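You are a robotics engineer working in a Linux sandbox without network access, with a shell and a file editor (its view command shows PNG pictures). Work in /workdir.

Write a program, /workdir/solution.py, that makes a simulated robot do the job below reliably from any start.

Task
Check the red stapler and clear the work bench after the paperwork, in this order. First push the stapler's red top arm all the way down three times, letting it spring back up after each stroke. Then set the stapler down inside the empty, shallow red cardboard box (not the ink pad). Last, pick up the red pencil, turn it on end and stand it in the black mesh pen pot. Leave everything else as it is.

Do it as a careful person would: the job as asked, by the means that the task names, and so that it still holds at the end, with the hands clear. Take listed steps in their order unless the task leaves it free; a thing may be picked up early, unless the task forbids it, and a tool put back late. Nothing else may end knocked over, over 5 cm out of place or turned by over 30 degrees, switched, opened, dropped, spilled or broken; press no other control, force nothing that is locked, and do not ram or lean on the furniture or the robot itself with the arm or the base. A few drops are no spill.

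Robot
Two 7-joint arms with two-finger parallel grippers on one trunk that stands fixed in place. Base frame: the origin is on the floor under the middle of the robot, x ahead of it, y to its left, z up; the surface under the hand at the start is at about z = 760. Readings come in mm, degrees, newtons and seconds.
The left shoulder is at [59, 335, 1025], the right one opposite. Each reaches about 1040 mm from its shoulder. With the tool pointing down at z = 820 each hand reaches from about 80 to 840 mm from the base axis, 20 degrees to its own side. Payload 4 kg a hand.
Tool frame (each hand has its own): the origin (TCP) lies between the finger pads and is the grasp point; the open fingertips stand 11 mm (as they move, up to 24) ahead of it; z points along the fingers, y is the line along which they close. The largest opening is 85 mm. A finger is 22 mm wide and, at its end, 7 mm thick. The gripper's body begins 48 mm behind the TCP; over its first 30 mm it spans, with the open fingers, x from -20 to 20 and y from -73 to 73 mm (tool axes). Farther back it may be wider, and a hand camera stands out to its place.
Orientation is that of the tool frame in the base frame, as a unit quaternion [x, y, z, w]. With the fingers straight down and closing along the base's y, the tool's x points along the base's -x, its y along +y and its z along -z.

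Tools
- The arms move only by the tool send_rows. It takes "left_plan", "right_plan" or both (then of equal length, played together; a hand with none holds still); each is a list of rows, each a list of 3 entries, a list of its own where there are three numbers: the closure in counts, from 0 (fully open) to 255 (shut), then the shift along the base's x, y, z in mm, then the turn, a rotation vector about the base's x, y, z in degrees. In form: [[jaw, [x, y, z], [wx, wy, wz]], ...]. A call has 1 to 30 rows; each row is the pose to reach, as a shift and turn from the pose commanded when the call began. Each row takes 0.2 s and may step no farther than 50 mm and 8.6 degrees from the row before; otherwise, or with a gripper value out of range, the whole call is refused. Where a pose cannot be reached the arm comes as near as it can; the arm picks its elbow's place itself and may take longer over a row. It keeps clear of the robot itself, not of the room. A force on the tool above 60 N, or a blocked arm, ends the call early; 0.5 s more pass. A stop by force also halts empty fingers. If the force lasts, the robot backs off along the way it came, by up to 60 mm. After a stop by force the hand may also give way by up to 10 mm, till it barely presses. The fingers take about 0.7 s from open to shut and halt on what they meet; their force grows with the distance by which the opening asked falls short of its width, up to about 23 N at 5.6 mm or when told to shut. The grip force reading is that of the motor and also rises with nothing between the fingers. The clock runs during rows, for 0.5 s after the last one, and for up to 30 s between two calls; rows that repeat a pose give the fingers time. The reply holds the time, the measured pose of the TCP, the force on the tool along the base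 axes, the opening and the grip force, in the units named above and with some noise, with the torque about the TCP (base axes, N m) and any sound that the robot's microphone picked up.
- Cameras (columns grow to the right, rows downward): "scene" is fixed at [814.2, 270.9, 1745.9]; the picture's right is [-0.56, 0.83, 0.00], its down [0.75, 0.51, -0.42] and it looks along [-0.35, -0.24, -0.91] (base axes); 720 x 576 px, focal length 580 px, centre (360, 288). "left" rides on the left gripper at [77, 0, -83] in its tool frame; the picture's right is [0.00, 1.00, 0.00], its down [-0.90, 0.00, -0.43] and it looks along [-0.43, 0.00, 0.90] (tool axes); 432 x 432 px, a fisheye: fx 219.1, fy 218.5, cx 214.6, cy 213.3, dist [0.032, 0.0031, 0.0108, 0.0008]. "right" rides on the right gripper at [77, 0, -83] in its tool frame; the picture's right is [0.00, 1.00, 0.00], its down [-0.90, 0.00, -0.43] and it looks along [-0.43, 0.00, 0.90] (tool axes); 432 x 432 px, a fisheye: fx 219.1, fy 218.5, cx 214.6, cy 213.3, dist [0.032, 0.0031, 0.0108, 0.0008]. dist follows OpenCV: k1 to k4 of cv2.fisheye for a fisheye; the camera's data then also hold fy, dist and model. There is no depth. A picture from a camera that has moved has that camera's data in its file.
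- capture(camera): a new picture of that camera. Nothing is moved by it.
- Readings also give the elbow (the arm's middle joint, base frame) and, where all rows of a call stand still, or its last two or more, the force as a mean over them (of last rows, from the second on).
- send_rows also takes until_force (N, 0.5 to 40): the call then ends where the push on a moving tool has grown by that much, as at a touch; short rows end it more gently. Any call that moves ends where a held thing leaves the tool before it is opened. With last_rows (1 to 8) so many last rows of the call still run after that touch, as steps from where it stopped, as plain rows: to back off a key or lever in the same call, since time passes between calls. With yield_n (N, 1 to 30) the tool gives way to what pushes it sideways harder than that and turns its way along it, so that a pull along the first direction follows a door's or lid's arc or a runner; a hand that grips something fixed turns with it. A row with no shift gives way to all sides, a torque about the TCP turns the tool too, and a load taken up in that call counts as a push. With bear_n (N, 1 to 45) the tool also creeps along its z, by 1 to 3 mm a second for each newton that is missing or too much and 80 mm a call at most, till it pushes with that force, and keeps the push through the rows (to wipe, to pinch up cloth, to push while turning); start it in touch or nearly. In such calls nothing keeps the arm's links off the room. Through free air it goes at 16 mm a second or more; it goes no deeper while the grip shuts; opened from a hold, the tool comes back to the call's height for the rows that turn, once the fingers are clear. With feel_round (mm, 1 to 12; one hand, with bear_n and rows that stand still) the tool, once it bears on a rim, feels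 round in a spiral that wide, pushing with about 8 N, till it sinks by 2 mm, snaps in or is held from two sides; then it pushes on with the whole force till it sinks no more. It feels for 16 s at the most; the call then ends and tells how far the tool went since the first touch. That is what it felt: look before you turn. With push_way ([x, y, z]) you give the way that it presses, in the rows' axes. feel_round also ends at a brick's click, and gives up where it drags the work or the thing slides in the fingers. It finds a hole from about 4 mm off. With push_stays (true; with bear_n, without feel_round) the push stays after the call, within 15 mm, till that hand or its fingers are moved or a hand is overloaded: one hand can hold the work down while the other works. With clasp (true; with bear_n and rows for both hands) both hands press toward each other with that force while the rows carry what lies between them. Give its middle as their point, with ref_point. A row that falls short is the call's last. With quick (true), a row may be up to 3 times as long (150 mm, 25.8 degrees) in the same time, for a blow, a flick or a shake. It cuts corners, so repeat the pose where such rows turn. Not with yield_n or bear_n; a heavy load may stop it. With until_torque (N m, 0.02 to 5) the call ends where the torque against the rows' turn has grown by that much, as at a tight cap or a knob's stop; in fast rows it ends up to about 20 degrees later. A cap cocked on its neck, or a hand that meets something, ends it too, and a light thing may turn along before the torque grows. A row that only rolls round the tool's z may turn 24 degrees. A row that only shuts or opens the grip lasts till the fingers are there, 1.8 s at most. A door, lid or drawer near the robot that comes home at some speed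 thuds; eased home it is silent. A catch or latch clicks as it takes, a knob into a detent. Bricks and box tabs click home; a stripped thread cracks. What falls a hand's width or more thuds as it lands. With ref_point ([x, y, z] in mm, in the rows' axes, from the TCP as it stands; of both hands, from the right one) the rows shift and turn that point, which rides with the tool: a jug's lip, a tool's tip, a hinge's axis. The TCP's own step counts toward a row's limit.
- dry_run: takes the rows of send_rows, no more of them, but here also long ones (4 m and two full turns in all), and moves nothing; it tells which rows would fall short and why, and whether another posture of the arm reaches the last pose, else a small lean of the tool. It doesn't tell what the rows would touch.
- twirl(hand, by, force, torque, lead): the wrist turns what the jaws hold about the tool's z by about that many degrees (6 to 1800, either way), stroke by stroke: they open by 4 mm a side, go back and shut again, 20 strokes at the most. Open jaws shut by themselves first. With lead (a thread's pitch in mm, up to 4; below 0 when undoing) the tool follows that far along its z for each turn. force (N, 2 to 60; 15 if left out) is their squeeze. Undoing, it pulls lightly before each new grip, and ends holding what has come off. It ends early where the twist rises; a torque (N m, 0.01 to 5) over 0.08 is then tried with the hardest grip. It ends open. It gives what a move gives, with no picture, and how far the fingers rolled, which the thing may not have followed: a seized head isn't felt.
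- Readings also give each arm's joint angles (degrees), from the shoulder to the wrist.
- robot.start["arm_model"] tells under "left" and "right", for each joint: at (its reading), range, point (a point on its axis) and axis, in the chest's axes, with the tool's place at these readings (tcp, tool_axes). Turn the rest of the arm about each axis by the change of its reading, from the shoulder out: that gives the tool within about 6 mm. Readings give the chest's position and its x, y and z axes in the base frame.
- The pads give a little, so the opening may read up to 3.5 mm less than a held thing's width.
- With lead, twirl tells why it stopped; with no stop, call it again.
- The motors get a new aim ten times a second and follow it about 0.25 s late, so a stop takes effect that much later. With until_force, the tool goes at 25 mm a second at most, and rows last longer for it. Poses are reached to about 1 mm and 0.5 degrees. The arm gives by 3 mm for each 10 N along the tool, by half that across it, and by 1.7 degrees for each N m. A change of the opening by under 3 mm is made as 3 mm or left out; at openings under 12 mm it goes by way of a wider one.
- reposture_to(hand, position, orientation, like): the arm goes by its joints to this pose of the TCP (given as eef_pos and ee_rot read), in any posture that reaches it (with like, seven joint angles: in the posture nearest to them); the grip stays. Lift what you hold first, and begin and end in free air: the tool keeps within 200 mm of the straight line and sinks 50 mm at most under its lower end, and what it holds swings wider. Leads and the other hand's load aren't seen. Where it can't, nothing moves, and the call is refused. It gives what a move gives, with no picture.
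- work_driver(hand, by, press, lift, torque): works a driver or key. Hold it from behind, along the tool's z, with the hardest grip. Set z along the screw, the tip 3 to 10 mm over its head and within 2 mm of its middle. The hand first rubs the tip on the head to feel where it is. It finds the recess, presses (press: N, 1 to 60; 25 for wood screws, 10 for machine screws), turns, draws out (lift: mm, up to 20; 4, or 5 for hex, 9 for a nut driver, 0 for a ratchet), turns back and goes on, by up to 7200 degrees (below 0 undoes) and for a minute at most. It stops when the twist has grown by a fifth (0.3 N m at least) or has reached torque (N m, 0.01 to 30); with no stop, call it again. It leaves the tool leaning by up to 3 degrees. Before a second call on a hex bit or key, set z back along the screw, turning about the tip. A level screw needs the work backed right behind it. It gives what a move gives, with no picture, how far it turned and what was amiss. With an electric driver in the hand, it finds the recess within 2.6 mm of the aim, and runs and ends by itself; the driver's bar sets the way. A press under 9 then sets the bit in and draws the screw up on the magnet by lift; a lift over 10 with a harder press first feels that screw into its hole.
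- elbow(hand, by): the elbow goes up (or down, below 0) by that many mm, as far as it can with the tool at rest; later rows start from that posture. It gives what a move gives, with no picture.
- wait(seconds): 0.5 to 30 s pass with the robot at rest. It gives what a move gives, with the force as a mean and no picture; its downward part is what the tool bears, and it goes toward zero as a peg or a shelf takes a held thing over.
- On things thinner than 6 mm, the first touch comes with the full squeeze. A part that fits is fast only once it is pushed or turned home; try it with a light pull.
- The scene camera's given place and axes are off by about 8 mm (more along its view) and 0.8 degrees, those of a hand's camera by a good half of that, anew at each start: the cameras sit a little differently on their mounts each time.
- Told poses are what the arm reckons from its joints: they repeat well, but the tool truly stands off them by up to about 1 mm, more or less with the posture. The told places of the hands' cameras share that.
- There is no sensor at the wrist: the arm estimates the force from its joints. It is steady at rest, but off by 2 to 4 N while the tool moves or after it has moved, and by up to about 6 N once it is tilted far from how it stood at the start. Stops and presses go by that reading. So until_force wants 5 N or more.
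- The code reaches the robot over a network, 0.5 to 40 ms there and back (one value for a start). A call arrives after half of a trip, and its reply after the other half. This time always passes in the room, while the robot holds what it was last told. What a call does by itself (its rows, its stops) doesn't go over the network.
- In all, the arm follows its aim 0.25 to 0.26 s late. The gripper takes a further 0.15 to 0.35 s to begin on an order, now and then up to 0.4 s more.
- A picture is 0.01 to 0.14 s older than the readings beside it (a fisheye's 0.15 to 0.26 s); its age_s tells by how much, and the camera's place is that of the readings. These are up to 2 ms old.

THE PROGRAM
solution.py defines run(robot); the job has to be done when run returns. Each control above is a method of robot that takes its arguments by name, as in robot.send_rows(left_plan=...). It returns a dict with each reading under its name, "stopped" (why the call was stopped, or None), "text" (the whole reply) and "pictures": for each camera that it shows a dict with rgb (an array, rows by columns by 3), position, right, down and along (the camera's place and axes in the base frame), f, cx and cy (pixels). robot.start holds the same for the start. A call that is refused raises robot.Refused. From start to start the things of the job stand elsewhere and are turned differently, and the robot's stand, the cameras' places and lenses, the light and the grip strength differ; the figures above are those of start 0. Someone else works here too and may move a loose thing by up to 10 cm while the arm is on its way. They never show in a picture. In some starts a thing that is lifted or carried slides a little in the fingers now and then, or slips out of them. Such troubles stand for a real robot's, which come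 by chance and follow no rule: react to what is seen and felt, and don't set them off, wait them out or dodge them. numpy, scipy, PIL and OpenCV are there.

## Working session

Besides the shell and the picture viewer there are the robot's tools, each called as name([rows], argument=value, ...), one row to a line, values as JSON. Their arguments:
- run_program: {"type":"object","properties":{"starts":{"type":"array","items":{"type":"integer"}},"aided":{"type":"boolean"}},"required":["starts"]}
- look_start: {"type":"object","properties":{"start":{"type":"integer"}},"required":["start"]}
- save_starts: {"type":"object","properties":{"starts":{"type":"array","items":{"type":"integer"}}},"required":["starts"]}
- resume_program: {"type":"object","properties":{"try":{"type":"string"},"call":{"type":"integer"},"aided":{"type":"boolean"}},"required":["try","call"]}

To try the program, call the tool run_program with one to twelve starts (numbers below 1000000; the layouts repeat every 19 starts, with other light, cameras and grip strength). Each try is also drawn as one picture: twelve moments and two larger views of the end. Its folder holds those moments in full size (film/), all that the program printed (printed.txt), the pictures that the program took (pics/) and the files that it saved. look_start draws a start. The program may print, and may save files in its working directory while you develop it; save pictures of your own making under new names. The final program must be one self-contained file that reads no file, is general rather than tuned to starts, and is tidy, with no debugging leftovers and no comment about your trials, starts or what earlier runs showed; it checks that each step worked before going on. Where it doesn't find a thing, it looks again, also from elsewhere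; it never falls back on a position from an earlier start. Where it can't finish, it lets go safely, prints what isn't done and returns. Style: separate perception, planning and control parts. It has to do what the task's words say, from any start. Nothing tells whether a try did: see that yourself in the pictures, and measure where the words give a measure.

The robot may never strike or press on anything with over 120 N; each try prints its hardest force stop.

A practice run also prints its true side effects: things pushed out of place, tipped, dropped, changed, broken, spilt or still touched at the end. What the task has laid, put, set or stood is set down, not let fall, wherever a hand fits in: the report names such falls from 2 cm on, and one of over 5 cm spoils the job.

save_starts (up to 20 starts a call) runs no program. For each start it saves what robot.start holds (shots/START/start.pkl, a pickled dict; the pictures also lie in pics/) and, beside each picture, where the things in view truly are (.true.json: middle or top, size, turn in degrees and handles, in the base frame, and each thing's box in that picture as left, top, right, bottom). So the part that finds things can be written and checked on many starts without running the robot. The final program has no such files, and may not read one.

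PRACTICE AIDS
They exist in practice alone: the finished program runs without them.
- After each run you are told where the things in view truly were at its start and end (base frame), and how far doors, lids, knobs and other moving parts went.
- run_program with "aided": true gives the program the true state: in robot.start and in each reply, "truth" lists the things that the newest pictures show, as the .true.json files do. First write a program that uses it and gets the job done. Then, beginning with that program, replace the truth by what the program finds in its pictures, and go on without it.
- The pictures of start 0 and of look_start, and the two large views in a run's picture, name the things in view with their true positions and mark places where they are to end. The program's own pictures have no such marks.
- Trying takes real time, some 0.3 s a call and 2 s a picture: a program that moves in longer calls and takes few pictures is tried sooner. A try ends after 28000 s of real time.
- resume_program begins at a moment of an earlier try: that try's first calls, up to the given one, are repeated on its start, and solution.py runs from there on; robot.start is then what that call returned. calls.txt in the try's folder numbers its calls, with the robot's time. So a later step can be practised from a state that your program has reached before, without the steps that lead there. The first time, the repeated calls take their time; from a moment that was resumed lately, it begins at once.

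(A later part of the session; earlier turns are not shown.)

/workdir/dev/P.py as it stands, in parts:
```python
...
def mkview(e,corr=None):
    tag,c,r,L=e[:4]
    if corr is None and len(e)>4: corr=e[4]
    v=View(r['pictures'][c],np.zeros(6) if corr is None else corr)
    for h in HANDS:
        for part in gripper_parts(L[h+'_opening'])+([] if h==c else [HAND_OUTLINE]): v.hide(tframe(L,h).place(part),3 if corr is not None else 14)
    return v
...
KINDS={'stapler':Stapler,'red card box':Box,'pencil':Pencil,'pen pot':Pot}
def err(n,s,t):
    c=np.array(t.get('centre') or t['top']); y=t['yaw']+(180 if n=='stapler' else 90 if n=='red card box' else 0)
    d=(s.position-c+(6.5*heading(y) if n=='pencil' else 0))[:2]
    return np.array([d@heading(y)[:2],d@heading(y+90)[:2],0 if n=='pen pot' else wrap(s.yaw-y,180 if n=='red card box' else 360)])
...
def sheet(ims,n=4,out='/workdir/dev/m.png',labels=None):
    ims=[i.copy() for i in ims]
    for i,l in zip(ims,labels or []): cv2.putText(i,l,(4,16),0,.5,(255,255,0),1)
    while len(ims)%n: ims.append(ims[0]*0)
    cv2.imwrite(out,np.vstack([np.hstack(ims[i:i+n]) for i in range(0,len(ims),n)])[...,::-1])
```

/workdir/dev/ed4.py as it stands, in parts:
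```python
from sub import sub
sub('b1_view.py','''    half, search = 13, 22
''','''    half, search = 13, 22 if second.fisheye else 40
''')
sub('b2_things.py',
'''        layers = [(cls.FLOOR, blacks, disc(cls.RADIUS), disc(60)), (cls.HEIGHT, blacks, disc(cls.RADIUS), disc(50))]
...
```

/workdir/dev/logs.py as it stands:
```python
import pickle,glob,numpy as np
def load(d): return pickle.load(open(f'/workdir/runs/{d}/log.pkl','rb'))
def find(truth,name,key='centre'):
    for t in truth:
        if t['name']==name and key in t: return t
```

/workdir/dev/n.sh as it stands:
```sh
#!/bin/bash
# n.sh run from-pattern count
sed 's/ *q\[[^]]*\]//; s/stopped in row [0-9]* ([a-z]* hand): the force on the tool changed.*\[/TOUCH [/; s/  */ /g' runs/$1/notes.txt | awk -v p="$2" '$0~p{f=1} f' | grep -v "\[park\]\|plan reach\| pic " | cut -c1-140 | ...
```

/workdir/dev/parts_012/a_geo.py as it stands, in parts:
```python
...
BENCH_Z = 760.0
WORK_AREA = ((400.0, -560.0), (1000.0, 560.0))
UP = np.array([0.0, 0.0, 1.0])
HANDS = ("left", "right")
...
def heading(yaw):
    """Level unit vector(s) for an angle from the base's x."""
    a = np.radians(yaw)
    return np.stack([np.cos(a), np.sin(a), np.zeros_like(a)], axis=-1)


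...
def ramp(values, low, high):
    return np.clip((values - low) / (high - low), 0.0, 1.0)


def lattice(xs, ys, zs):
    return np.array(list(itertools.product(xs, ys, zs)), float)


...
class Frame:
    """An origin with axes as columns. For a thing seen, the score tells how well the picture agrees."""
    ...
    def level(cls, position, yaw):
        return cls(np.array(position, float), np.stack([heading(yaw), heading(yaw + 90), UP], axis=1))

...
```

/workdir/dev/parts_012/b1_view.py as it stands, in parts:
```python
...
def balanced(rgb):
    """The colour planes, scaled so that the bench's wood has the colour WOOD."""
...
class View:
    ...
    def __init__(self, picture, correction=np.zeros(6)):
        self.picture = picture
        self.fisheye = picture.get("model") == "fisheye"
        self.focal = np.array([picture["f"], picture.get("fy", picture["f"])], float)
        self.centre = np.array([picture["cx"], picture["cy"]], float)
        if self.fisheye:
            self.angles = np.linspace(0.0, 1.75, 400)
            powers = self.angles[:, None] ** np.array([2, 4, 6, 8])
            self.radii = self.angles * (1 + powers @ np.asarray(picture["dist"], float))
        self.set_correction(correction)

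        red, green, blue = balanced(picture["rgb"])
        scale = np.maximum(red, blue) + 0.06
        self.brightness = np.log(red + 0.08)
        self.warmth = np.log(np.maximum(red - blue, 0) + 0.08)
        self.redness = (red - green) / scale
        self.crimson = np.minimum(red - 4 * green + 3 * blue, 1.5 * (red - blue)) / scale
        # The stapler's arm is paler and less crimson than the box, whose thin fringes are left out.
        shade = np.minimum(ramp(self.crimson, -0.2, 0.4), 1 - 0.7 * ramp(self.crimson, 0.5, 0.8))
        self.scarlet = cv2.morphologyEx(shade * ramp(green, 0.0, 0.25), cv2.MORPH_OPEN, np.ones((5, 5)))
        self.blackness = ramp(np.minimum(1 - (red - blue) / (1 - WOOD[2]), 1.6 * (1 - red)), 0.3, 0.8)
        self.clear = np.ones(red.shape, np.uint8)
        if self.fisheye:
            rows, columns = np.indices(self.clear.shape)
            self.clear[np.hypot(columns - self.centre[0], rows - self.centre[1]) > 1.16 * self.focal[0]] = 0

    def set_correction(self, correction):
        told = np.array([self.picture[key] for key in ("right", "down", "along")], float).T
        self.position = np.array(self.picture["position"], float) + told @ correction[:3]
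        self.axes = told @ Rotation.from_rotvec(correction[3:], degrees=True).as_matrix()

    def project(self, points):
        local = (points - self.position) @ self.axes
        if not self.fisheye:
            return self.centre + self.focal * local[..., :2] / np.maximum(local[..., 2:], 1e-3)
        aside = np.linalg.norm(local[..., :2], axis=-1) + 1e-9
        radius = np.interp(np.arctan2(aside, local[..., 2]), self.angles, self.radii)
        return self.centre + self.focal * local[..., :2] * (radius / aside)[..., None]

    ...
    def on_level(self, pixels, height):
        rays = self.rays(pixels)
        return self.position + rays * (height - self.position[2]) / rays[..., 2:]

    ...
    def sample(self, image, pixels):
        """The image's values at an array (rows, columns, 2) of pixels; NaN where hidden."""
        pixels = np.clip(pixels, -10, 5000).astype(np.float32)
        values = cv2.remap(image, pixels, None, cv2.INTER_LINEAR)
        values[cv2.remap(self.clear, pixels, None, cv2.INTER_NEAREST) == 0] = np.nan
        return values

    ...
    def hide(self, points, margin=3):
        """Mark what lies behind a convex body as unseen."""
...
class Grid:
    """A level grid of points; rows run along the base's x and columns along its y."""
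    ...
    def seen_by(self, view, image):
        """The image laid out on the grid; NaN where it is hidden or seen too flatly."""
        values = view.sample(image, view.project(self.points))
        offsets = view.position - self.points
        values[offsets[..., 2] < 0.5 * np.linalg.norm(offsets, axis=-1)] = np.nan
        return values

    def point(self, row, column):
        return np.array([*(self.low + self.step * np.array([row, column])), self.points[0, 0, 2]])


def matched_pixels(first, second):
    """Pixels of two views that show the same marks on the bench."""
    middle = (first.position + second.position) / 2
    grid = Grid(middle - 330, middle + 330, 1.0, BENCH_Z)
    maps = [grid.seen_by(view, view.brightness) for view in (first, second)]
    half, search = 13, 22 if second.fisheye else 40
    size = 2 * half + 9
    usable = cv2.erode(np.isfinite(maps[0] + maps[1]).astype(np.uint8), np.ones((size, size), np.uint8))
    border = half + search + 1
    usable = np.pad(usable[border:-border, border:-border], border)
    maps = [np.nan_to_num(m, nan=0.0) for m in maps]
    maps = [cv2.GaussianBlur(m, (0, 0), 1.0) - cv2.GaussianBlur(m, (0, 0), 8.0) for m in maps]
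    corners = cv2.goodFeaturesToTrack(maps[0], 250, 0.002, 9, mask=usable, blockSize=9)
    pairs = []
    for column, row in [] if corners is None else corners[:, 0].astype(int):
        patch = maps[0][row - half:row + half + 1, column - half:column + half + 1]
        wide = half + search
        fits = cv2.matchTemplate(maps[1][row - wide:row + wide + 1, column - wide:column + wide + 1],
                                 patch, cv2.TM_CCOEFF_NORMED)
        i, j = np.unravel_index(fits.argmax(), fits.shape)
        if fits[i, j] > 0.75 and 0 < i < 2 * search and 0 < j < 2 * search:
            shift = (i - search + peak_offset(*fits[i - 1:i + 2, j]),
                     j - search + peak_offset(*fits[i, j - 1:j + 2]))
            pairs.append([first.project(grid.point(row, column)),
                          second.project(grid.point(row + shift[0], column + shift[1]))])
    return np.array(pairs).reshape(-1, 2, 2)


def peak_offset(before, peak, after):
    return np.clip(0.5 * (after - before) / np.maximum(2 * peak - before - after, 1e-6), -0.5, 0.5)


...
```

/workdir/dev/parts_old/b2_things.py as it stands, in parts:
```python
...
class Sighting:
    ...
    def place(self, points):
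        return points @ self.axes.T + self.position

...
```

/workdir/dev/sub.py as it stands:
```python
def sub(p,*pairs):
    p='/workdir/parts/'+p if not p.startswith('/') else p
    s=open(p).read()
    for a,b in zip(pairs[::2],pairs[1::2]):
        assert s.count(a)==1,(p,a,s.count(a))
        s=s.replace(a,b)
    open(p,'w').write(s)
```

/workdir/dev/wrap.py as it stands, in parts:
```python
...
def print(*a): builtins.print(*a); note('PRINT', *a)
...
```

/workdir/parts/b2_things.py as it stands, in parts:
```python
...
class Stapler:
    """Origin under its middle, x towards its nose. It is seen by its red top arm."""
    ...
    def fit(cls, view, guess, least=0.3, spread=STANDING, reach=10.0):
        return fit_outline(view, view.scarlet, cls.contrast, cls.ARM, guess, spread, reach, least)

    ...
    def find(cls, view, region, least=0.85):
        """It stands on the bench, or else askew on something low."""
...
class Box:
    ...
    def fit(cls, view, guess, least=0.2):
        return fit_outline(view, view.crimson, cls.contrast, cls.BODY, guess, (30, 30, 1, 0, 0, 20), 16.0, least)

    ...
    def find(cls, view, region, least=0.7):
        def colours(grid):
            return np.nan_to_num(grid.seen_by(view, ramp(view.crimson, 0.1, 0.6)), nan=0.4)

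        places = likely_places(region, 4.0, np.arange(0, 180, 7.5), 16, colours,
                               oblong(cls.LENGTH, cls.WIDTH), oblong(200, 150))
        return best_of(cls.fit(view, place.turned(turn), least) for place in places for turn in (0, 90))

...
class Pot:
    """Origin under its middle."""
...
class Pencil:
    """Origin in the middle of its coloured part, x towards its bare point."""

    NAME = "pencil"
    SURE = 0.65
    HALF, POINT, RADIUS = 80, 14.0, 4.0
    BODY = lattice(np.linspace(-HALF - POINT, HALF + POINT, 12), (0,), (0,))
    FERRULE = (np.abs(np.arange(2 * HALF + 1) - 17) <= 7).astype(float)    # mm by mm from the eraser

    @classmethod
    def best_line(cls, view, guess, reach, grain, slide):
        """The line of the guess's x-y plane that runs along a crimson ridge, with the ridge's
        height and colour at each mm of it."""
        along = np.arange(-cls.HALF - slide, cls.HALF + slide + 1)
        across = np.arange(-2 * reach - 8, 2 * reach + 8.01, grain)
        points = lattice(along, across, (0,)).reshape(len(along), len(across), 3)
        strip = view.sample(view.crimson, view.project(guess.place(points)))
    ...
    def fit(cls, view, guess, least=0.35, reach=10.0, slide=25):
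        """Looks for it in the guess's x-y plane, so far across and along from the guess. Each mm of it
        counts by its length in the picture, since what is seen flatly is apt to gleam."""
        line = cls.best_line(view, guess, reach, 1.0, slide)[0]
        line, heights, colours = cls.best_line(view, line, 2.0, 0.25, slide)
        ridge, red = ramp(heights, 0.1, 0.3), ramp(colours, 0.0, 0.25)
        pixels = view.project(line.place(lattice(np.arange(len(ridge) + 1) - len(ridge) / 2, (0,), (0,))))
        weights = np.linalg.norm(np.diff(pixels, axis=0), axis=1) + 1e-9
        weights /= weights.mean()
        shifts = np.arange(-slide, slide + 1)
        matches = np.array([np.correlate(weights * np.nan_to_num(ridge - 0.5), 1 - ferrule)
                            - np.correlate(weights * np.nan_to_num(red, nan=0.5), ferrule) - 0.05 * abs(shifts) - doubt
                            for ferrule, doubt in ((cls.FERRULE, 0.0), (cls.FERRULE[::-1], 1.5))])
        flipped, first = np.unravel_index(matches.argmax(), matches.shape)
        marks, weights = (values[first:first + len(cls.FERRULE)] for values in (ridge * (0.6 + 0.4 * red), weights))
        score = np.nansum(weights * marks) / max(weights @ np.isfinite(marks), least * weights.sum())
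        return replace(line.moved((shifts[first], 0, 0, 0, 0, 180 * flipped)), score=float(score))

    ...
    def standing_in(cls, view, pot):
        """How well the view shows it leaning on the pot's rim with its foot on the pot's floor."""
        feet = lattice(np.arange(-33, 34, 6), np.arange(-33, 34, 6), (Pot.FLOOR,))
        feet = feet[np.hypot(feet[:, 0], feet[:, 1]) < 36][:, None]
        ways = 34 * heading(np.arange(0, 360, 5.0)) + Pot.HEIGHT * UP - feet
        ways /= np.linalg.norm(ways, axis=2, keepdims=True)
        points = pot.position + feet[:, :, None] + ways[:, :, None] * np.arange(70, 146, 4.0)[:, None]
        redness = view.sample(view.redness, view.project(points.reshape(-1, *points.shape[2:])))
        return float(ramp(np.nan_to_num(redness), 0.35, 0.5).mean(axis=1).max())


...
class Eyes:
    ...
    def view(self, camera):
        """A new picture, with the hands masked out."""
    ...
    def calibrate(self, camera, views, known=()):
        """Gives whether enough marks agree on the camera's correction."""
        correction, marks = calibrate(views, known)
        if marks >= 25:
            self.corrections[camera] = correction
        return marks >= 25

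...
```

```bash
cd /workdir/dev; python - <<'E'
from sub import sub
sub('b2_things.py','''    FERRULE = (np.abs(np.arange(2 * HALF + 1) - 17) <= 7).astype(float)    # mm by mm from the eraser
''','''    # How far it stands out from the wood, mm by mm: eraser, ferrule, shaft.
    PATTERN = np.interp(np.arange(2 * HALF + 1), (9, 11, 22, 24), (0.75, 0.45, 0.45, 1.0))
''','''        ridge, red = ramp(heights, 0.1, 0.3), ramp(colours, 0.0, 0.25)
        pixels = view.project(line.place(lattice(np.arange(len(ridge) + 1) - len(ridge) / 2, (0,), (0,))))
''','''        pixels = view.project(line.place(lattice(np.arange(len(heights) + 1) - len(heights) / 2, (0,), (0,))))
''','''        matches = np.array([np.correlate(weights * np.nan_to_num(ridge - 0.5), 1 - ferrule)
                            - np.correlate(weights * np.nan_to_num(red, nan=0.5), ferrule) - 0.05 * abs(shifts) - doubt
                            for ferrule, doubt in ((cls.FERRULE, 0.0), (cls.FERRULE[::-1], 1.5))])
        flipped, first = np.unravel_index(matches.argmax(), matches.shape)
        marks, weights = (values[first:first + len(cls.FERRULE)] for values in (ridge * (0.6 + 0.4 * red), weights))
''','''        ridge, seen = weights * np.nan_to_num(ramp(heights, 0.0, 0.6)), weights * np.isfinite(heights)
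        matches = np.array([np.correlate(ridge, pattern) - np.correlate(seen, pattern ** 2) / 2 - doubt
                            for pattern, doubt in ((cls.PATTERN, 0.0), (cls.PATTERN[::-1], 0.5))])
        flipped, first = np.unravel_index((matches - 0.02 * np.abs(shifts)).argmax(), matches.shape)
        marks = ramp(heights, 0.1, 0.3) * (0.6 + 0.4 * ramp(colours, 0.0, 0.25))
        marks, weights = (values[first:first + len(cls.PATTERN)] for values in (marks, weights))
''')
E
cat > u11.py <<'E'
exec(open('/workdir/dev/P.py').read())
L=load('013_start34'); es=[e for e in L if e[1]=='right' and e[0].startswith('calibrate')]
ims=[]
for sel in (es[:3],es[3:]):
  for mode in range(3):
    vs=[mkview(e[:4]) for e in sel]
    for v in vs: v.brightness=np.log(balanced(v.picture['rgb'])[mode]+.08)
    n=[len(matched_pixels(a,b)) for a,b in itertools.combinations(vs,2)]
    c,m=calibrate(vs); print(mode,n,m,c)
    if mode==1 and not ims:
        ims=[v.picture['rgb'].copy() for v in vs]
        for i,j in itertools.combinations(range(3),2):
            vs2=[mkview(e[:4]) for e in sel]
            for v,w in zip(vs2,vs): v.brightness=w.brightness
            px=matched_pixels(vs2[i],vs2[j]); g=np.linalg.norm(vs[i].on_level(px[:,0],760)-vs[j].on_level(px[:,1],760),axis=1)
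            for p,gg in zip(px,g):
                for k,q in zip((i,j),p): cv2.circle(ims[k],tuple(q.round().astype(int).tolist()),2,(0,200,0) if gg<1.5 else (0,0,255),-1)
sheet([cv2.resize(i,(640,640)) for i in ims],3)
for v in vs: print((v.picture['rgb'].reshape(-1,3)>=253).mean(0))
E
python u11.py; grep -h "ERR" ../runs/013_start34/notes.txt | sed -n '5,22p' | cut -c1-150
```

```text
0 [77, 115, 103] 23 [-1.26 -3.27 -2.7   0.25  0.01  0.11]
1 [121, 170, 155] 42 [-1.04 -3.46 -2.31  0.19 -0.02  0.05]
2 [153, 216, 164] 85 [-0.87 -2.04 -4.12  0.4  -0.04 -0.01]
0 [71, 121, 160] 64 [-1.07 -2.05 -6.06  0.4  -0.07  0.2 ]
1 [116, 173, 192] 84 [-1.28 -2.12 -4.29  0.34  0.03  0.  ]
2 [136, 213, 182] 96 [-0.73 -2.51 -6.19  0.34 -0.09  0.2 ]
[0.3  0.08 0.03]
[0. 0. 0.]
[0.26 0.06 0.01]
     keep  stapler 0.85 at [ 623.4 -220.1  760. ] yaw 61 ERR [-2.1 -0.5  0.  -0.5]
     unmoved True stapler 0.80 at [ 624.2 -221.4  758. ] yaw 62 ERR [-2.9 -1.8 -2.   0.8] was [ 623.4 -220.1  760. ]
     unmoved True stapler 0.87 at [ 624.1 -221.2  758.1] yaw 61 ERR [-2.8 -1.6 -1.9  0.4] was [ 623.4 -220.1  760. ]
     unmoved True stapler 0.79 at [ 624.6 -221.2  758.1] yaw 61 ERR [-2.9 -1.2 -1.9  0.3] was [ 623.4 -220.1  760. ]
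     keep  stapler 0.97 at [ 626.8 -216.2  760. ] yaw 61 ERR [ 2.4 -0.7  0.  -0.3]
     keep  red card box 0.94 at [555.6 412.1 758.6] yaw 131 ERR [ 1.1 -0.1  0.  -0.2]
     keep  pen pot 0.88 at [770.1 200.5 760. ] yaw 0 ERR [-0.5  0.1  0.   0. ]
     keep  pencil 0.86 at [465.5 -96.3 764. ] yaw 67 ERR [  22.3    2.1    0.  -179.4]
     keep  stapler 0.84 at [ 624.4 -220.   760. ] yaw 60 ERR [-2.  -0.4  0.  -0.7]
     unmoved True stapler 0.89 at [ 623.2 -222.1  754.8] yaw 60 ERR [-4.4 -0.4 -5.2 -0.8] was [ 624.4 -220.   760. ]
     held stapler 0.95 at [ 621.7 -226.6  797.8] yaw 60 ERR [-8.7 -0.1 -0.2 -0.4] moved [-7.2 -0.6 -0.6] pitch -5.1
     held stapler 0.97 at [559.5  -0.5 798.8] yaw 91 ERR [-6.5 -0.4 -1.2 -0.4] tilt 5 moved [ 0.3  0.  -0.1] pitch 0.0
     held stapler 0.96 at [560.6   1.8 764.3] yaw 90 ERR [-6.2 -0.6 -1.7 -0.3] tilt 4 moved [ 0.6 -0.2 -0.4] pitch 0.0
     keep  stapler 0.98 at [561.3  10.6 760. ] yaw 90 ERR [ 0.6 -1.3  0.   0.5]
     keep  red card box 0.94 at [555.6 412.1 758.6] yaw 131 ERR [ 1.1 -0.1  0.  -0.2]
     keep  pen pot 0.89 at [770.1 200.5 760. ] yaw 0 ERR [-0.5  0.1  0.   0. ]
     keep  pencil 0.85 at [465.1 -97.  764. ] yaw 67 ERR [  23.1    2.     0.  -179.4]
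     keep  stapler 0.93 at [559.4   9.8 760. ] yaw 91 ERR [-0.2  0.6  0.   0.5]
```

View /workdir/dev/m.png

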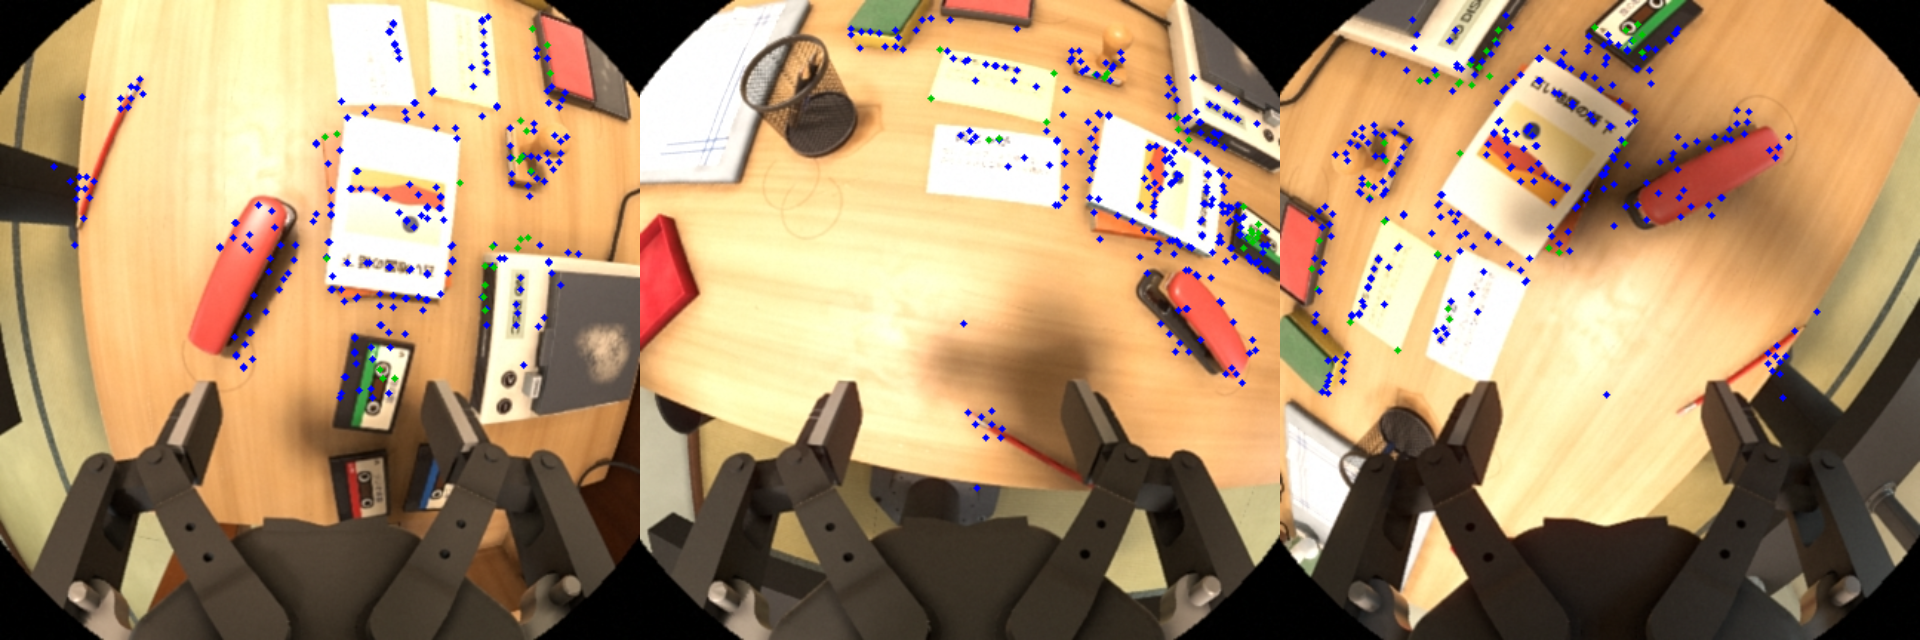

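```bash
cd /workdir/dev; cat > u12.py <<'E'
exec(open('/workdir/dev/P.py').read())
from multiprocessing import Pool
def matched(first, second, squash, count):
    middle = (first.position + second.position) / 2
    grid = Grid(middle - 330, middle + 330, 1.0, BENCH_Z)
    maps = [grid.seen_by(view, view.grain) for view in (first, second)]
    half, search = 13, 22 if second.fisheye else 40
    size = 2 * half + 9
    usable = cv2.erode(np.isfinite(maps[0] + maps[1]).astype(np.uint8), np.ones((size, size), np.uint8))
    border = half + search + 1
    usable = np.pad(usable[border:-border, border:-border], border)
    maps = [np.nan_to_num(m, nan=0.0) for m in maps]
    maps = [cv2.GaussianBlur(m, (0, 0), 1.0) - cv2.GaussianBlur(m, (0, 0), 8.0) for m in maps]
    if squash: maps=[(m/np.sqrt(cv2.GaussianBlur(m*m,(0,0),5)+squash**2)).astype(np.float32) for m in maps]
    corners = cv2.goodFeaturesToTrack(maps[0], count, 0.002, 9, mask=usable, blockSize=9)
    pairs = []
    for column, row in [] if corners is None else corners[:, 0].astype(int):
        patch = maps[0][row - half:row + half + 1, column - half:column + half + 1]
        wide = half + search
        fits = cv2.matchTemplate(maps[1][row - wide:row + wide + 1, column - wide:column + wide + 1], patch, cv2.TM_CCOEFF_NORMED)
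        i, j = np.unravel_index(fits.argmax(), fits.shape)
        if fits[i, j] > 0.75 and 0 < i < 2 * search and 0 < j < 2 * search:
            shift = (i - search + peak_offset(*fits[i - 1:i + 2, j]), j - search + peak_offset(*fits[i, j - 1:j + 2]))
            pairs.append([first.project(grid.point(row, column)), second.project(grid.point(row + shift[0], column + shift[1]))])
    return np.array(pairs).reshape(-1, 2, 2)
def solve(views,matches,asym):
    def gaps(values):
        for view in views: view.set_correction(values[:6])
        parts = []
        for a, b, pixels in matches:
            ends=[[v.on_level(px, BENCH_Z + values[6]+h)[:,:2] for h in (0,1)] for v,px in ((a,pixels[:,0]),(b,pixels[:,1]))]
            gap=ends[0][0]-ends[1][0]; u=gap-(ends[0][1]-ends[1][1]); u/=np.linalg.norm(u,axis=1,keepdims=True)
            parts.append(np.stack([(gap*u).sum(1),gap[:,0]*u[:,1]-gap[:,1]*u[:,0]],1))
        return np.concatenate(parts)
    spread = np.array([4, 4, 4, 0.45, 0.45, 0.45, 1] if views[0].fisheye else [8, 8, 12, 0.8, 0.8, 0.8, 0.1])
    values = np.zeros(7)
    for tol in (30.0, 12.0, 6.0, 3.0, 1.5, 1.0, 0.7, 0.7) if not asym else (20,10,6,4,3,2,1.5,1,.7,.7):
        g=gaps(values)
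        if not asym: w=1/(1+(g**2).sum(1,keepdims=True)/tol**2)
        else:
            wa=1/(1+(g[:,1]/tol)**2)
            up=np.where(g[:,0]>0,max(.7,tol/asym),tol)
            w=np.stack([1/(1+(g[:,0]/up)**2+(g[:,1]/tol)**2),wa],1)
        values = optimize.least_squares(lambda v: np.concatenate([(gaps(v) * w).ravel() / 2, v / spread]), values).x
    return values[:6], int((np.linalg.norm(gaps(values), axis=1) < 1.5).sum())
VAR=[('red',0,250,0),('mean',0,250,0),('mean',0,250,4),('mean',.02,400,0),('mean',.02,400,4),('blue',.02,400,4)]
def f(r):
    L=load(r); res={}
    for cam in ('left','right'):
        es=[e for e in L if e[1]==cam and e[0].startswith('calibrate')][:3]
        tests=[e for e in L if e[1]==cam and 'stapler' in e[0] and (e[0].endswith('pick_stapler/confirm') or e[0].endswith('approach')) and find(e[2]['truth'],'stapler')]
        tv=[mkview(e) for e in tests]; base=[mkview(e[:4]) for e in es]
        for var in VAR:
            for v in base:
                R,G,B=balanced(v.picture['rgb']); v.grain=np.log({'red':R,'blue':B,'mean':(R+G+B)/3}[var[0]]+.08); v.set_correction(np.zeros(6))
            c,m=solve(base,[(a,b,matched(a,b,*var[1:3])) for a,b in itertools.combinations(base,2)],var[3])
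            E=[]
            for e,v in zip(tests,tv):
                t=find(e[2]['truth'],'stapler'); v.set_correction(c)
                s=Stapler.fit(v,Frame.level([*t['centre'][:2],760],t['yaw']+180))
                if abs(t['centre'][2]-776)<1.5: E.append([*err('stapler',s,t)[:2],s.position[2]-760])
            res[cam,var]=(m,c,np.abs(E).max(0) if E else np.full(3,np.nan))
    return r,res
runs=[r.split('/')[-2] for r in sorted(glob.glob('/workdir/runs/01[03]_*/log.pkl'))]
with Pool(6) as p: A=p.map(f,runs)
for r,res in A:
    for cam in HANDS:
        if res[cam,VAR[0]][0]<110 or np.ptp([res[cam,v][1][2] for v in VAR])>1: print(r[4:].ljust(8),cam[0],' | '.join('%3d z%5.1f e%.1f,%.1f'%(res[cam,v][0],res[cam,v][1][2],*res[cam,v][2][[0,2]]) for v in VAR))
for v in VAR:
    E=np.array([res[cam,v][2] for r,res in A for cam in HANDS]); M=[res[cam,v][0] for r,res in A for cam in HANDS]
    print(v,'marks min/med',min(M),np.median(M),'err mean',np.nanmean(E,0),'max',np.nanmax(E,0))
E
OMP_NUM_THREADS=1 python u12.py
```

```text
start10  l 137 z  2.5 enan,nan | 140 z  2.9 enan,nan | 147 z  1.3 enan,nan | 393 z  1.9 enan,nan | 360 z  1.3 enan,nan | 398 z  1.3 enan,nan
start10  r 181 z -9.9 e0.9,1.6 | 229 z -9.9 e0.9,1.5 | 229 z-10.0 e0.8,1.4 | 379 z-10.3 e0.8,1.3 | 378 z-11.4 e0.8,0.2 | 352 z-11.6 e0.7,0.3
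start11  l 217 z  0.9 e1.0,3.2 | 228 z  0.8 e1.0,3.1 | 177 z -0.2 e0.6,2.1 | 353 z -0.3 e0.9,2.1 | 312 z -0.5 e0.7,2.0 | 315 z -0.5 e0.7,1.9
start11  r 149 z -7.3 e2.8,2.9 | 173 z -7.2 e2.9,3.0 | 175 z -7.4 e2.8,2.8 | 268 z -7.7 e2.5,2.7 | 221 z -9.3 e2.7,0.9 | 227 z -9.5 e2.7,0.6
start14  l 169 z -1.0 e1.6,1.6 | 171 z -1.1 e1.6,1.6 | 144 z -2.9 e1.3,1.1 | 341 z -1.9 e1.5,0.8 | 291 z -3.0 e1.4,1.2 | 338 z -2.9 e1.4,1.1
start14  r 140 z  0.7 e0.3,0.7 | 193 z  0.6 e0.3,0.8 | 191 z  0.5 e0.3,0.8 | 296 z  0.0 e0.6,1.1 | 246 z -1.6 e0.2,2.4 | 277 z -1.7 e0.3,2.5
start15  l 226 z -2.0 e0.9,1.6 | 253 z -2.0 e0.9,1.6 | 260 z -2.3 e1.0,1.4 | 421 z -2.5 e1.4,1.5 | 357 z -3.4 e0.8,0.4 | 334 z -3.4 e0.7,0.5
start15  r 156 z  4.6 e1.0,1.1 | 162 z  4.6 e1.0,1.1 | 159 z  4.4 e1.1,0.9 | 290 z  4.4 e1.2,0.9 | 129 z  0.7 e1.8,3.5 | 114 z -0.1 e2.1,4.1
start16  l 107 z  5.1 e0.1,2.5 | 140 z  5.1 e0.2,2.5 | 141 z  3.8 e0.6,1.7 | 207 z  4.9 e0.2,2.4 | 173 z  3.0 e0.6,1.2 | 150 z  2.8 e0.8,1.1
start16  r 193 z -5.4 enan,nan | 219 z -5.4 enan,nan | 221 z -5.4 enan,nan | 371 z -5.7 enan,nan | 301 z -7.3 enan,nan | 284 z -7.8 enan,nan
start17  r 179 z -0.8 e2.2,0.9 | 197 z -0.8 e2.2,0.9 | 196 z -0.8 e2.0,0.9 | 313 z -1.1 e2.6,0.7 | 223 z -2.8 e1.7,1.9 | 296 z -2.7 e1.9,1.7
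start4   l 178 z  9.5 e1.0,1.2 | 189 z  9.5 e1.0,1.2 |  91 z  6.0 e0.8,3.1 | 309 z  8.8 e1.4,1.0 |  38 z  4.5 e1.4,4.4 |  44 z  4.4 e1.3,4.5
start4   r 163 z  6.3 e0.7,0.8 | 186 z  6.3 e0.6,0.8 | 184 z  6.0 e0.5,0.6 | 273 z  6.1 e0.3,0.7 | 134 z  1.9 e0.1,2.1 | 210 z  2.3 e0.3,1.9
start6   l 216 z  1.4 e0.8,1.1 | 231 z  1.5 e0.8,1.1 | 236 z  1.3 e1.0,0.8 | 381 z  1.3 e0.6,1.1 | 332 z  0.3 e1.3,1.1 | 298 z  0.1 e1.2,1.2
start6   r 152 z  7.2 enan,nan | 168 z  7.1 enan,nan | 167 z  6.3 enan,nan | 254 z  6.8 enan,nan |  59 z  1.9 enan,nan |  64 z  1.8 enan,nan
start7   l 248 z  4.7 e0.9,2.0 | 242 z  4.8 e1.0,2.1 | 185 z  3.3 e1.0,0.6 | 453 z  3.8 e1.0,1.4 | 350 z  2.9 e0.8,0.4 | 342 z  2.9 e0.9,0.5
start9   l 206 z -6.8 enan,nan | 204 z -6.9 enan,nan | 198 z -8.9 enan,nan | 336 z -7.5 enan,nan | 324 z -9.4 enan,nan | 327 z -9.4 enan,nan
start9   r 196 z  4.8 e1.2,1.8 | 205 z  4.8 e1.2,1.7 | 200 z  4.4 e1.3,1.4 | 314 z  4.6 e1.3,1.6 | 128 z  1.4 e2.2,1.3 | 170 z  2.1 e1.7,0.7
start18  l  44 z  1.9 enan,nan |  78 z  1.0 enan,nan |  60 z -2.5 enan,nan | 182 z  0.3 enan,nan | 148 z -2.9 enan,nan | 172 z -2.5 enan,nan
start18  r 175 z-10.1 e2.1,4.0 | 207 z-10.3 e2.2,3.8 | 210 z-10.2 e2.2,3.9 | 267 z-10.5 e2.3,3.7 | 234 z-11.9 e1.8,2.4 | 178 z-12.4 e1.7,1.9
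start21  l 141 z  9.3 enan,nan | 195 z  9.2 enan,nan | 109 z  6.7 enan,nan | 433 z  9.2 enan,nan | 294 z  7.1 enan,nan | 296 z  7.2 enan,nan
start21  r 100 z  1.1 e1.2,1.6 | 144 z  1.2 e1.2,1.7 | 149 z  0.9 e1.5,1.4 | 247 z  0.8 e1.9,1.4 | 168 z -1.9 e1.0,2.9 | 184 z -2.1 e1.1,3.0
start23  l  91 z  4.1 e1.2,2.0 | 152 z  4.3 e0.5,2.3 |  98 z  1.9 e1.2,0.1 | 379 z  4.3 e0.3,2.3 | 277 z  2.6 e1.0,0.7 | 298 z  2.5 e0.9,0.7
start23  r  82 z -2.1 e0.3,3.3 | 135 z -2.8 e0.8,2.9 | 141 z -3.9 e1.3,2.3 | 258 z -3.8 e1.3,2.4 | 231 z -5.9 e1.5,1.0 | 205 z -6.4 e1.6,0.7
start25  l 213 z -2.0 e0.3,2.7 | 221 z -2.0 e0.2,2.7 | 230 z -2.2 e0.1,2.6 | 343 z -2.0 e0.3,2.7 | 314 z -3.3 e0.5,1.4 | 324 z -3.1 e0.2,1.6
start25  r 173 z  1.8 enan,nan | 181 z  1.8 enan,nan | 180 z  1.7 enan,nan | 250 z  1.6 enan,nan |  61 z -2.8 enan,nan |  57 z -2.4 enan,nan
start26  r 191 z  8.2 enan,nan | 216 z  8.1 enan,nan | 220 z  7.8 enan,nan | 341 z  7.8 enan,nan | 125 z  4.5 enan,nan | 143 z  4.6 enan,nan
start28  l 130 z  4.0 enan,nan | 149 z  3.9 enan,nan | 106 z  1.3 enan,nan | 255 z  3.5 enan,nan | 212 z  1.5 enan,nan | 172 z  1.3 enan,nan
start28  r 163 z  3.7 e1.8,1.2 | 197 z  3.9 e1.8,1.3 | 197 z  3.9 e1.7,1.3 | 291 z  3.9 e1.8,1.3 | 199 z  1.5 e1.6,1.4 | 220 z  1.9 e1.6,1.0
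start29  l 135 z  3.7 enan,nan | 162 z  3.4 enan,nan | 151 z  2.3 enan,nan | 330 z  2.8 enan,nan | 321 z  2.4 enan,nan | 311 z  2.2 enan,nan
start29  r 159 z -6.1 e1.6,3.6 | 195 z -5.8 e1.8,3.8 | 198 z -6.1 e1.5,3.5 | 326 z -6.2 e1.4,3.5 | 286 z -7.9 e1.3,2.5 | 284 z -8.5 e1.2,2.1
start30  l 168 z -0.2 e3.2,2.6 | 199 z -0.2 e3.2,2.6 | 181 z -1.6 e3.1,1.1 | 336 z -1.4 e3.1,1.4 | 301 z -1.8 e3.0,0.8 | 315 z -1.8 e3.0,0.9
start30  r 170 z  0.6 e1.2,0.6 | 190 z  0.5 e1.3,0.7 | 190 z  0.6 e1.3,0.7 | 247 z  0.4 e1.3,0.7 | 216 z -1.0 e1.4,1.8 | 224 z -0.9 e1.2,1.7
start33  l 171 z -4.6 e1.2,0.8 | 185 z -4.5 e1.2,0.9 | 193 z -5.9 e0.9,1.5 | 353 z -4.6 e1.1,0.8 | 321 z -6.0 e0.8,1.5 | 341 z -6.0 e0.8,1.5
start33  r 144 z -2.9 e0.8,2.4 | 157 z -2.9 e0.8,2.5 | 161 z -3.0 e0.8,2.3 | 238 z -3.2 e0.9,2.3 | 198 z -4.6 e0.7,0.6 | 149 z -5.1 e0.7,0.2
start34  l  91 z  6.5 e0.9,3.4 | 172 z  6.4 e0.4,3.5 | 186 z  5.9 e0.3,3.1 | 377 z  6.1 e0.3,3.4 | 268 z  4.2 e0.5,1.4 | 286 z  4.3 e0.4,1.4
start34  r  23 z -2.7 e4.9,8.3 |  35 z -2.3 e4.7,8.8 |  87 z -7.1 e3.0,4.7 | 216 z -6.3 e3.4,5.4 | 204 z -8.3 e1.9,4.0 | 252 z -8.5 e1.9,3.7
start36  r 197 z  3.7 e1.7,2.1 | 219 z  3.7 e1.7,2.0 | 217 z  3.6 e1.8,1.9 | 287 z  3.3 e1.9,1.7 | 260 z  2.0 e1.5,0.6 | 196 z  1.6 e1.5,0.7
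start39  l 172 z -4.7 e1.5,0.5 | 186 z -4.8 e1.5,0.5 | 192 z -6.1 e1.2,0.7 | 294 z -5.6 e1.2,0.2 | 272 z -6.3 e1.3,1.0 | 268 z -6.4 e1.3,1.0
start39  r  59 z  1.6 e1.1,2.3 |  99 z  1.7 e1.0,2.2 |  49 z -1.4 e2.4,0.3 | 203 z  0.8 e1.4,1.8 | 168 z -1.5 e1.1,0.8 | 228 z -0.9 e1.0,0.3
('red', 0, 250, 0) marks min/med 23 169.5 err mean [1.39 0.87 2.13] max [4.91 2.49 8.29]
('mean', 0, 250, 0) marks min/med 35 191.5 err mean [1.38 0.87 2.15] max [4.72 2.44 8.8 ]
('mean', 0, 250, 4) marks min/med 49 185.5 err mean [1.34 0.79 1.7 ] max [3.06 2.39 4.75]
('mean', 0.02, 400, 0) marks min/med 182 313.5 err mean [1.39 0.86 1.79] max [3.37 2.39 5.42]
('mean', 0.02, 400, 4) marks min/med 38 264.0 err mean [1.28 0.77 1.55] max [3.04 2.   4.4 ]
('blue', 0.02, 400, 4) marks min/med 44 272.5 err mean [1.27 0.76 1.48] max [3.01 2.04 4.54]
```

```bash
cd /workdir/dev; python - <<'E'
from sub import sub
sub('b1_view.py','''        self.brightness = np.log(red + 0.08)
''','''        self.brightness = np.log(red + 0.08)
        self.grain = np.log((red + green + blue) / 3 + 0.08)
''','''    """Pixels of two views that show the same marks on the bench."""''','''    """Pixels of two views that show the same marks on the bench. Faint marks count like bold ones."""''',
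'grid.seen_by(view, view.brightness) for view in (first, second)','grid.seen_by(view, view.grain) for view in (first, second)',
'''    corners = cv2.goodFeaturesToTrack(maps[0], 250,''','''    maps = [m / np.sqrt(cv2.GaussianBlur(m * m, (0, 0), 5.0) + 0.02 ** 2) for m in maps]
    corners = cv2.goodFeaturesToTrack(maps[0], 400,''')
E
cat > u13.py <<'E'
exec(open('/workdir/dev/P.py').read())
from multiprocessing import Pool
import time
def f(r):
    L=load(r); known=[]; o=''; t0=time.time()
    for cam in ('left','right','scene'):
        es=[e for e in L if e[1]==cam and e[0].startswith('calibrate')][:3 if cam!='scene' else 1]
        vs=[mkview(e[:4]) for e in es]
        c,m=calibrate(vs,known if cam=='scene' else ()); known+=vs; o+=' %3d'%m
    o+=' %.0fs'%(time.time()-t0)
    worst=np.zeros((4,4)); worst[:,0]=1
    for e in [e for e in L if e[1]=='scene' and 'locate' in e[0]]:
        v=mkview(e,c)
        for k,(n,K) in enumerate(KINDS.items()):
            t=find(e[2]['truth'],n) or find(e[2]['truth'],n,'top')
            s=K.find(v,WORK_AREA)
            if K in(Stapler,Box) and s: v.hide(s.place(K.BODY)) if K is Box else None
            if not t or (K is Pencil and t['centre'][2]>770): continue
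            if s is None: worst[k,0]=0; continue
            E=np.abs(err(n,s,t)); worst[k]=[min(worst[k,0],s.score),*np.maximum(worst[k,1:],E)]
    return r.ljust(12)+o+''.join(' | %.2f %3.0f %3.0f %3.0f'%tuple(w) for w in worst)
runs=[r.split('/')[-2] for r in sorted(glob.glob('/workdir/runs/01[03]_*/log.pkl'))]
with Pool(6) as p:
    for l in p.map(f,runs): print(l)
E
OMP_NUM_THREADS=1 python u13.py
cat > u14.py <<'E'
exec(open('/workdir/dev/P.py').read())
pos=[];neg=[]
def score(view,pot,img,lo,hi):
    feet = lattice(np.arange(-33, 34, 6), np.arange(-33, 34, 6), (Pot.FLOOR,))
    feet = feet[np.hypot(feet[:, 0], feet[:, 1]) < 36][:, None]
    ways = 34 * heading(np.arange(0, 360, 5.0)) + Pot.HEIGHT * UP - feet
    ways /= np.linalg.norm(ways, axis=2, keepdims=True)
    points = pot.position + feet[:, :, None] + ways[:, :, None] * np.arange(70, 146, 4.0)[:, None]
    redness = view.sample(img, view.project(points.reshape(-1, *points.shape[2:])))
    return float(ramp(np.nan_to_num(redness,nan=-1), lo, hi).mean(axis=1).max())
for r in sorted(glob.glob('/workdir/runs/0[01][0-9]_*/log.pkl')):
    r=r.split('/')[-2]
    if r<'009': continue
    for e in load(r):
        if 'look_into_pot' not in e[0]: continue
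        v=mkview(e); pot=Pot.fit(v,Frame(*e[5]['pen pot'])); t=find(e[2]['truth'],'pencil')
        d=cv2.dilate(v.redness,np.ones((3,3)))
        s=(score(v,pot,v.redness,.35,.5),score(v,pot,d,.35,.5),score(v,pot,v.redness,.32,.42),score(v,pot,v.crimson,.1,.3))
        (pos if t and t['centre'][2]>800 else neg).append(s)
pos,neg=np.array(pos),np.array(neg); print(len(pos),len(neg))
print(np.sort(pos,0)[:4].T); print(np.sort(neg,0)[-4:].T)
E
python u14.py
```

```text
010_start10  393 379 754 6s | 0.85   2   2   0 | 1.00   0   0   0 | 0.95   1   1   0 | 0.92   1   1   0
010_start11  353 268 622 9s | 0.76   4   1 178 | 0.92   1   1   0 | 0.94   1   1   0 | 0.90   0   0   0
010_start14  341 296 662 3s | 0.77   2   2   1 | 0.89   0   0   0 | 0.94   1   0   1 | 0.64   1   1   0
010_start15  421 290 670 9s | 0.87   1   2   0 | 0.86   1   2   0 | 0.92   0   2   1 | 0.89   0   0   0
010_start16  207 371 680 8s | 0.85   3   2   0 | 0.91   1   1   0 | 0.93   1   1   1 | 0.77   1   1   0
010_start17  415 313 629 9s | 0.88   7   1 178 | 1.00   0   0   0 | 0.93   0   1   0 | 0.94   0   1   0
010_start4   309 273 551 8s | 0.80   5   1 177 | 0.92   1   0   0 | 0.90   1   1   0 | 0.91   0   1   0
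010_start6   381 254 705 8s | 0.83   9   6 180 | 0.93   1   2   0 | 0.92   0   1   0 | 0.89   0   2   0
010_start7   453 364 565 7s | 0.80   6   2 174 | 0.98   0   1   0 | 0.94   0   1   0 | 0.87   0   0   0
010_start9   336 314 754 4s | 0.90   6   4   3 | 0.96   1   2   0 | 0.63   1   0   1 | 0.85   1   0   0
013_start18  182 267 222 7s | 0.90   2   1   0 | 0.89   2   1   0 | 0.96   1   2   1 | 0.90   3   1   0
013_start21  433 247 359 8s | 0.82   6   1 175 | 0.96   1   2   0 | 0.93   1   0   0 | 0.92   0   1   0
013_start23  379 258 639 7s | 0.86   2   2   1 | 0.80   2   1   0 | 0.41  44 410 120 | 0.90   0   1   0
013_start25  343 250 452 7s | 0.83   2   1   1 | 0.98   2   3   1 | 0.92   1   3   0 | 0.88   0   1   0
013_start26  391 341 749 7s | 0.76   4   2 171 | 0.94   2   2   0 | 0.94   0   1   0 | 0.74   2   0   0
013_start28  255 291 581 5s | 0.76   2   2 176 | 0.90   2   3   0 | 0.94   2   1   0 | 0.86   2   0   0
013_start29  330 326 469 4s | 0.70   1   3   1 | 1.00   0   0   0 | 0.94   2   1   0 | 0.76   2   2   0
013_start30  336 247 368 8s | 0.76   2   4   1 | 0.96   1   1   1 | 0.93   2   1   1 | 0.90   1   2   0
013_start33  353 238 455 8s | 0.90   6   2   1 | 0.93   1   0   0 | 0.82   3   2   0 | 0.89   3   1   0
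013_start34  377 216 538 6s | 0.80   3   1   1 | 0.85   3   0   0 | 0.96   2   1   0 | 0.87   0   1   0
013_start36  292 287 623 8s | 0.88   5   0 178 | 1.00   0   0   0 | 0.93   0   1   0 | 0.96   0   1   0
013_start39  294 203 630 4s | 0.93   4   1   0 | 0.96   0   1   0 | 0.92   0   0   0 | 0.94   0   1   0
27 61
[[0.63 0.9  0.96 0.97]
 [0.77 0.96 1.   1.  ]
 [0.93 1.   1.   1.  ]
 [0.68 0.8  0.82 0.85]]
[[0.   0.   0.   0.01]
 [0.01 0.01 0.02 0.04]
 [0.02 0.02 0.03 0.04]
 [0.04 0.04 0.05 0.05]]
```

```bash
cd /workdir/dev; python - <<'E'
from sub import sub
sub('b2_things.py','ramp(np.nan_to_num(redness), 0.35, 0.5)','ramp(np.nan_to_num(redness), 0.32, 0.42)')
E
cd ..; dev/n.sh 013_start23 'plan carry_pencil' 75; python dev/u4.py pencil
```

```text
 plan carry_pencil left 3.2
#171 275.2 l 15 [631.6 174.9 955. ] F[ 1.7 0.3 -4. ] op 7.6 [pot_pencil]
#172 278.7 l 15 [ 787.9 200.2 1077.4] F[ 2.6 -0.1 -3.6] op 7.6 [pot_pencil]
 plan watch_pot right 1.1
#173 282.7 r 17 [716.6 4.7 949.6] F[ 0.8 -3.8 -3.4] op 85.1 [pot_pencil]
 keep pen pot 0.81 at [770. 202.7 760. ] yaw 0 ERR [-2.7 -0. 0. 0. ]
 side pencil 0.83 at [802.5 201.6 994.7] yaw 4 ERR [ 9. 0.4 -18.3 -176.2] tilt 84 moved [23. -1.2 0. ] x [-57. -0.2 0. ]
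 plan insert_pencil left 0.9
#175 284.1 l 4 [ 786.5 203.6 1087.4] F[ 2.8 1. -4.9] op 7.6 [aim_pencil]
#176 288.7 l 7g [786.8 203.9 985.6] F[ 3.1 0.4 -3.8] op 7.6 [lower_pencil]
 keep pen pot 0.80 at [769.5 203. 760. ] yaw 0 ERR [-3. -0.5 0. 0. ]
#178 292.5 l 6g [786.7 204.2 914.3] F[ 3.2 0.4 -2.4] op 7.6 TOUCH [lower_pencil]
 keep pen pot 0.77 at [771.6 203.8 760. ] yaw 0 ERR [-3.8 -0.4 0. 0. ]
#180 293.9 l 2 [786.8 204.2 914.3] F[ 3.1 0.5 -3.1] op 29.6 [let_go]
#181 296.2 l 9 [702.9 197.6 946.8] F[ 2.3 0.3 -5.1] op 29.6 [pot_pencil]
 plan view_pot left 0.4
#186 316.1 l 13 [767.5 207.7 991.9] F[ 0.2 0.7 -4.5] op 85.1 [look_into_pot]
 keep pen pot 0.84 at [773.2 200.3 760. ] yaw 0 ERR [-0.3 1.2 0. 0. ]
 standing_in 1.00
PRINT The job is done.
('pencil', 0.35, 'true') 30 low [(0.7, '0_start6'), (0.72, '2_start21'), (0.73, '2_start21'), (0.73, '2_start21'), (0.77, '0_start15'), (0.83, '0_start4'), (0.83, '9_start4'), (0.84, '0_start4'), (0.84, '9_start2')] notnear [] maxdist 4.0
('pencil', 0.35, 'moved') 180 high [(0.0, (23, -17)), (0.0, (-60, 4)), (0.0, (6, -15)), (0.0, (32, -9)), (0.0, (45, -22)), (0.0, (71, -2)), (0.0, (-67, -38)), (0.0, (-25, -3)), (0.0, (-42, 84)), (0.28, (4, 20))]
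```

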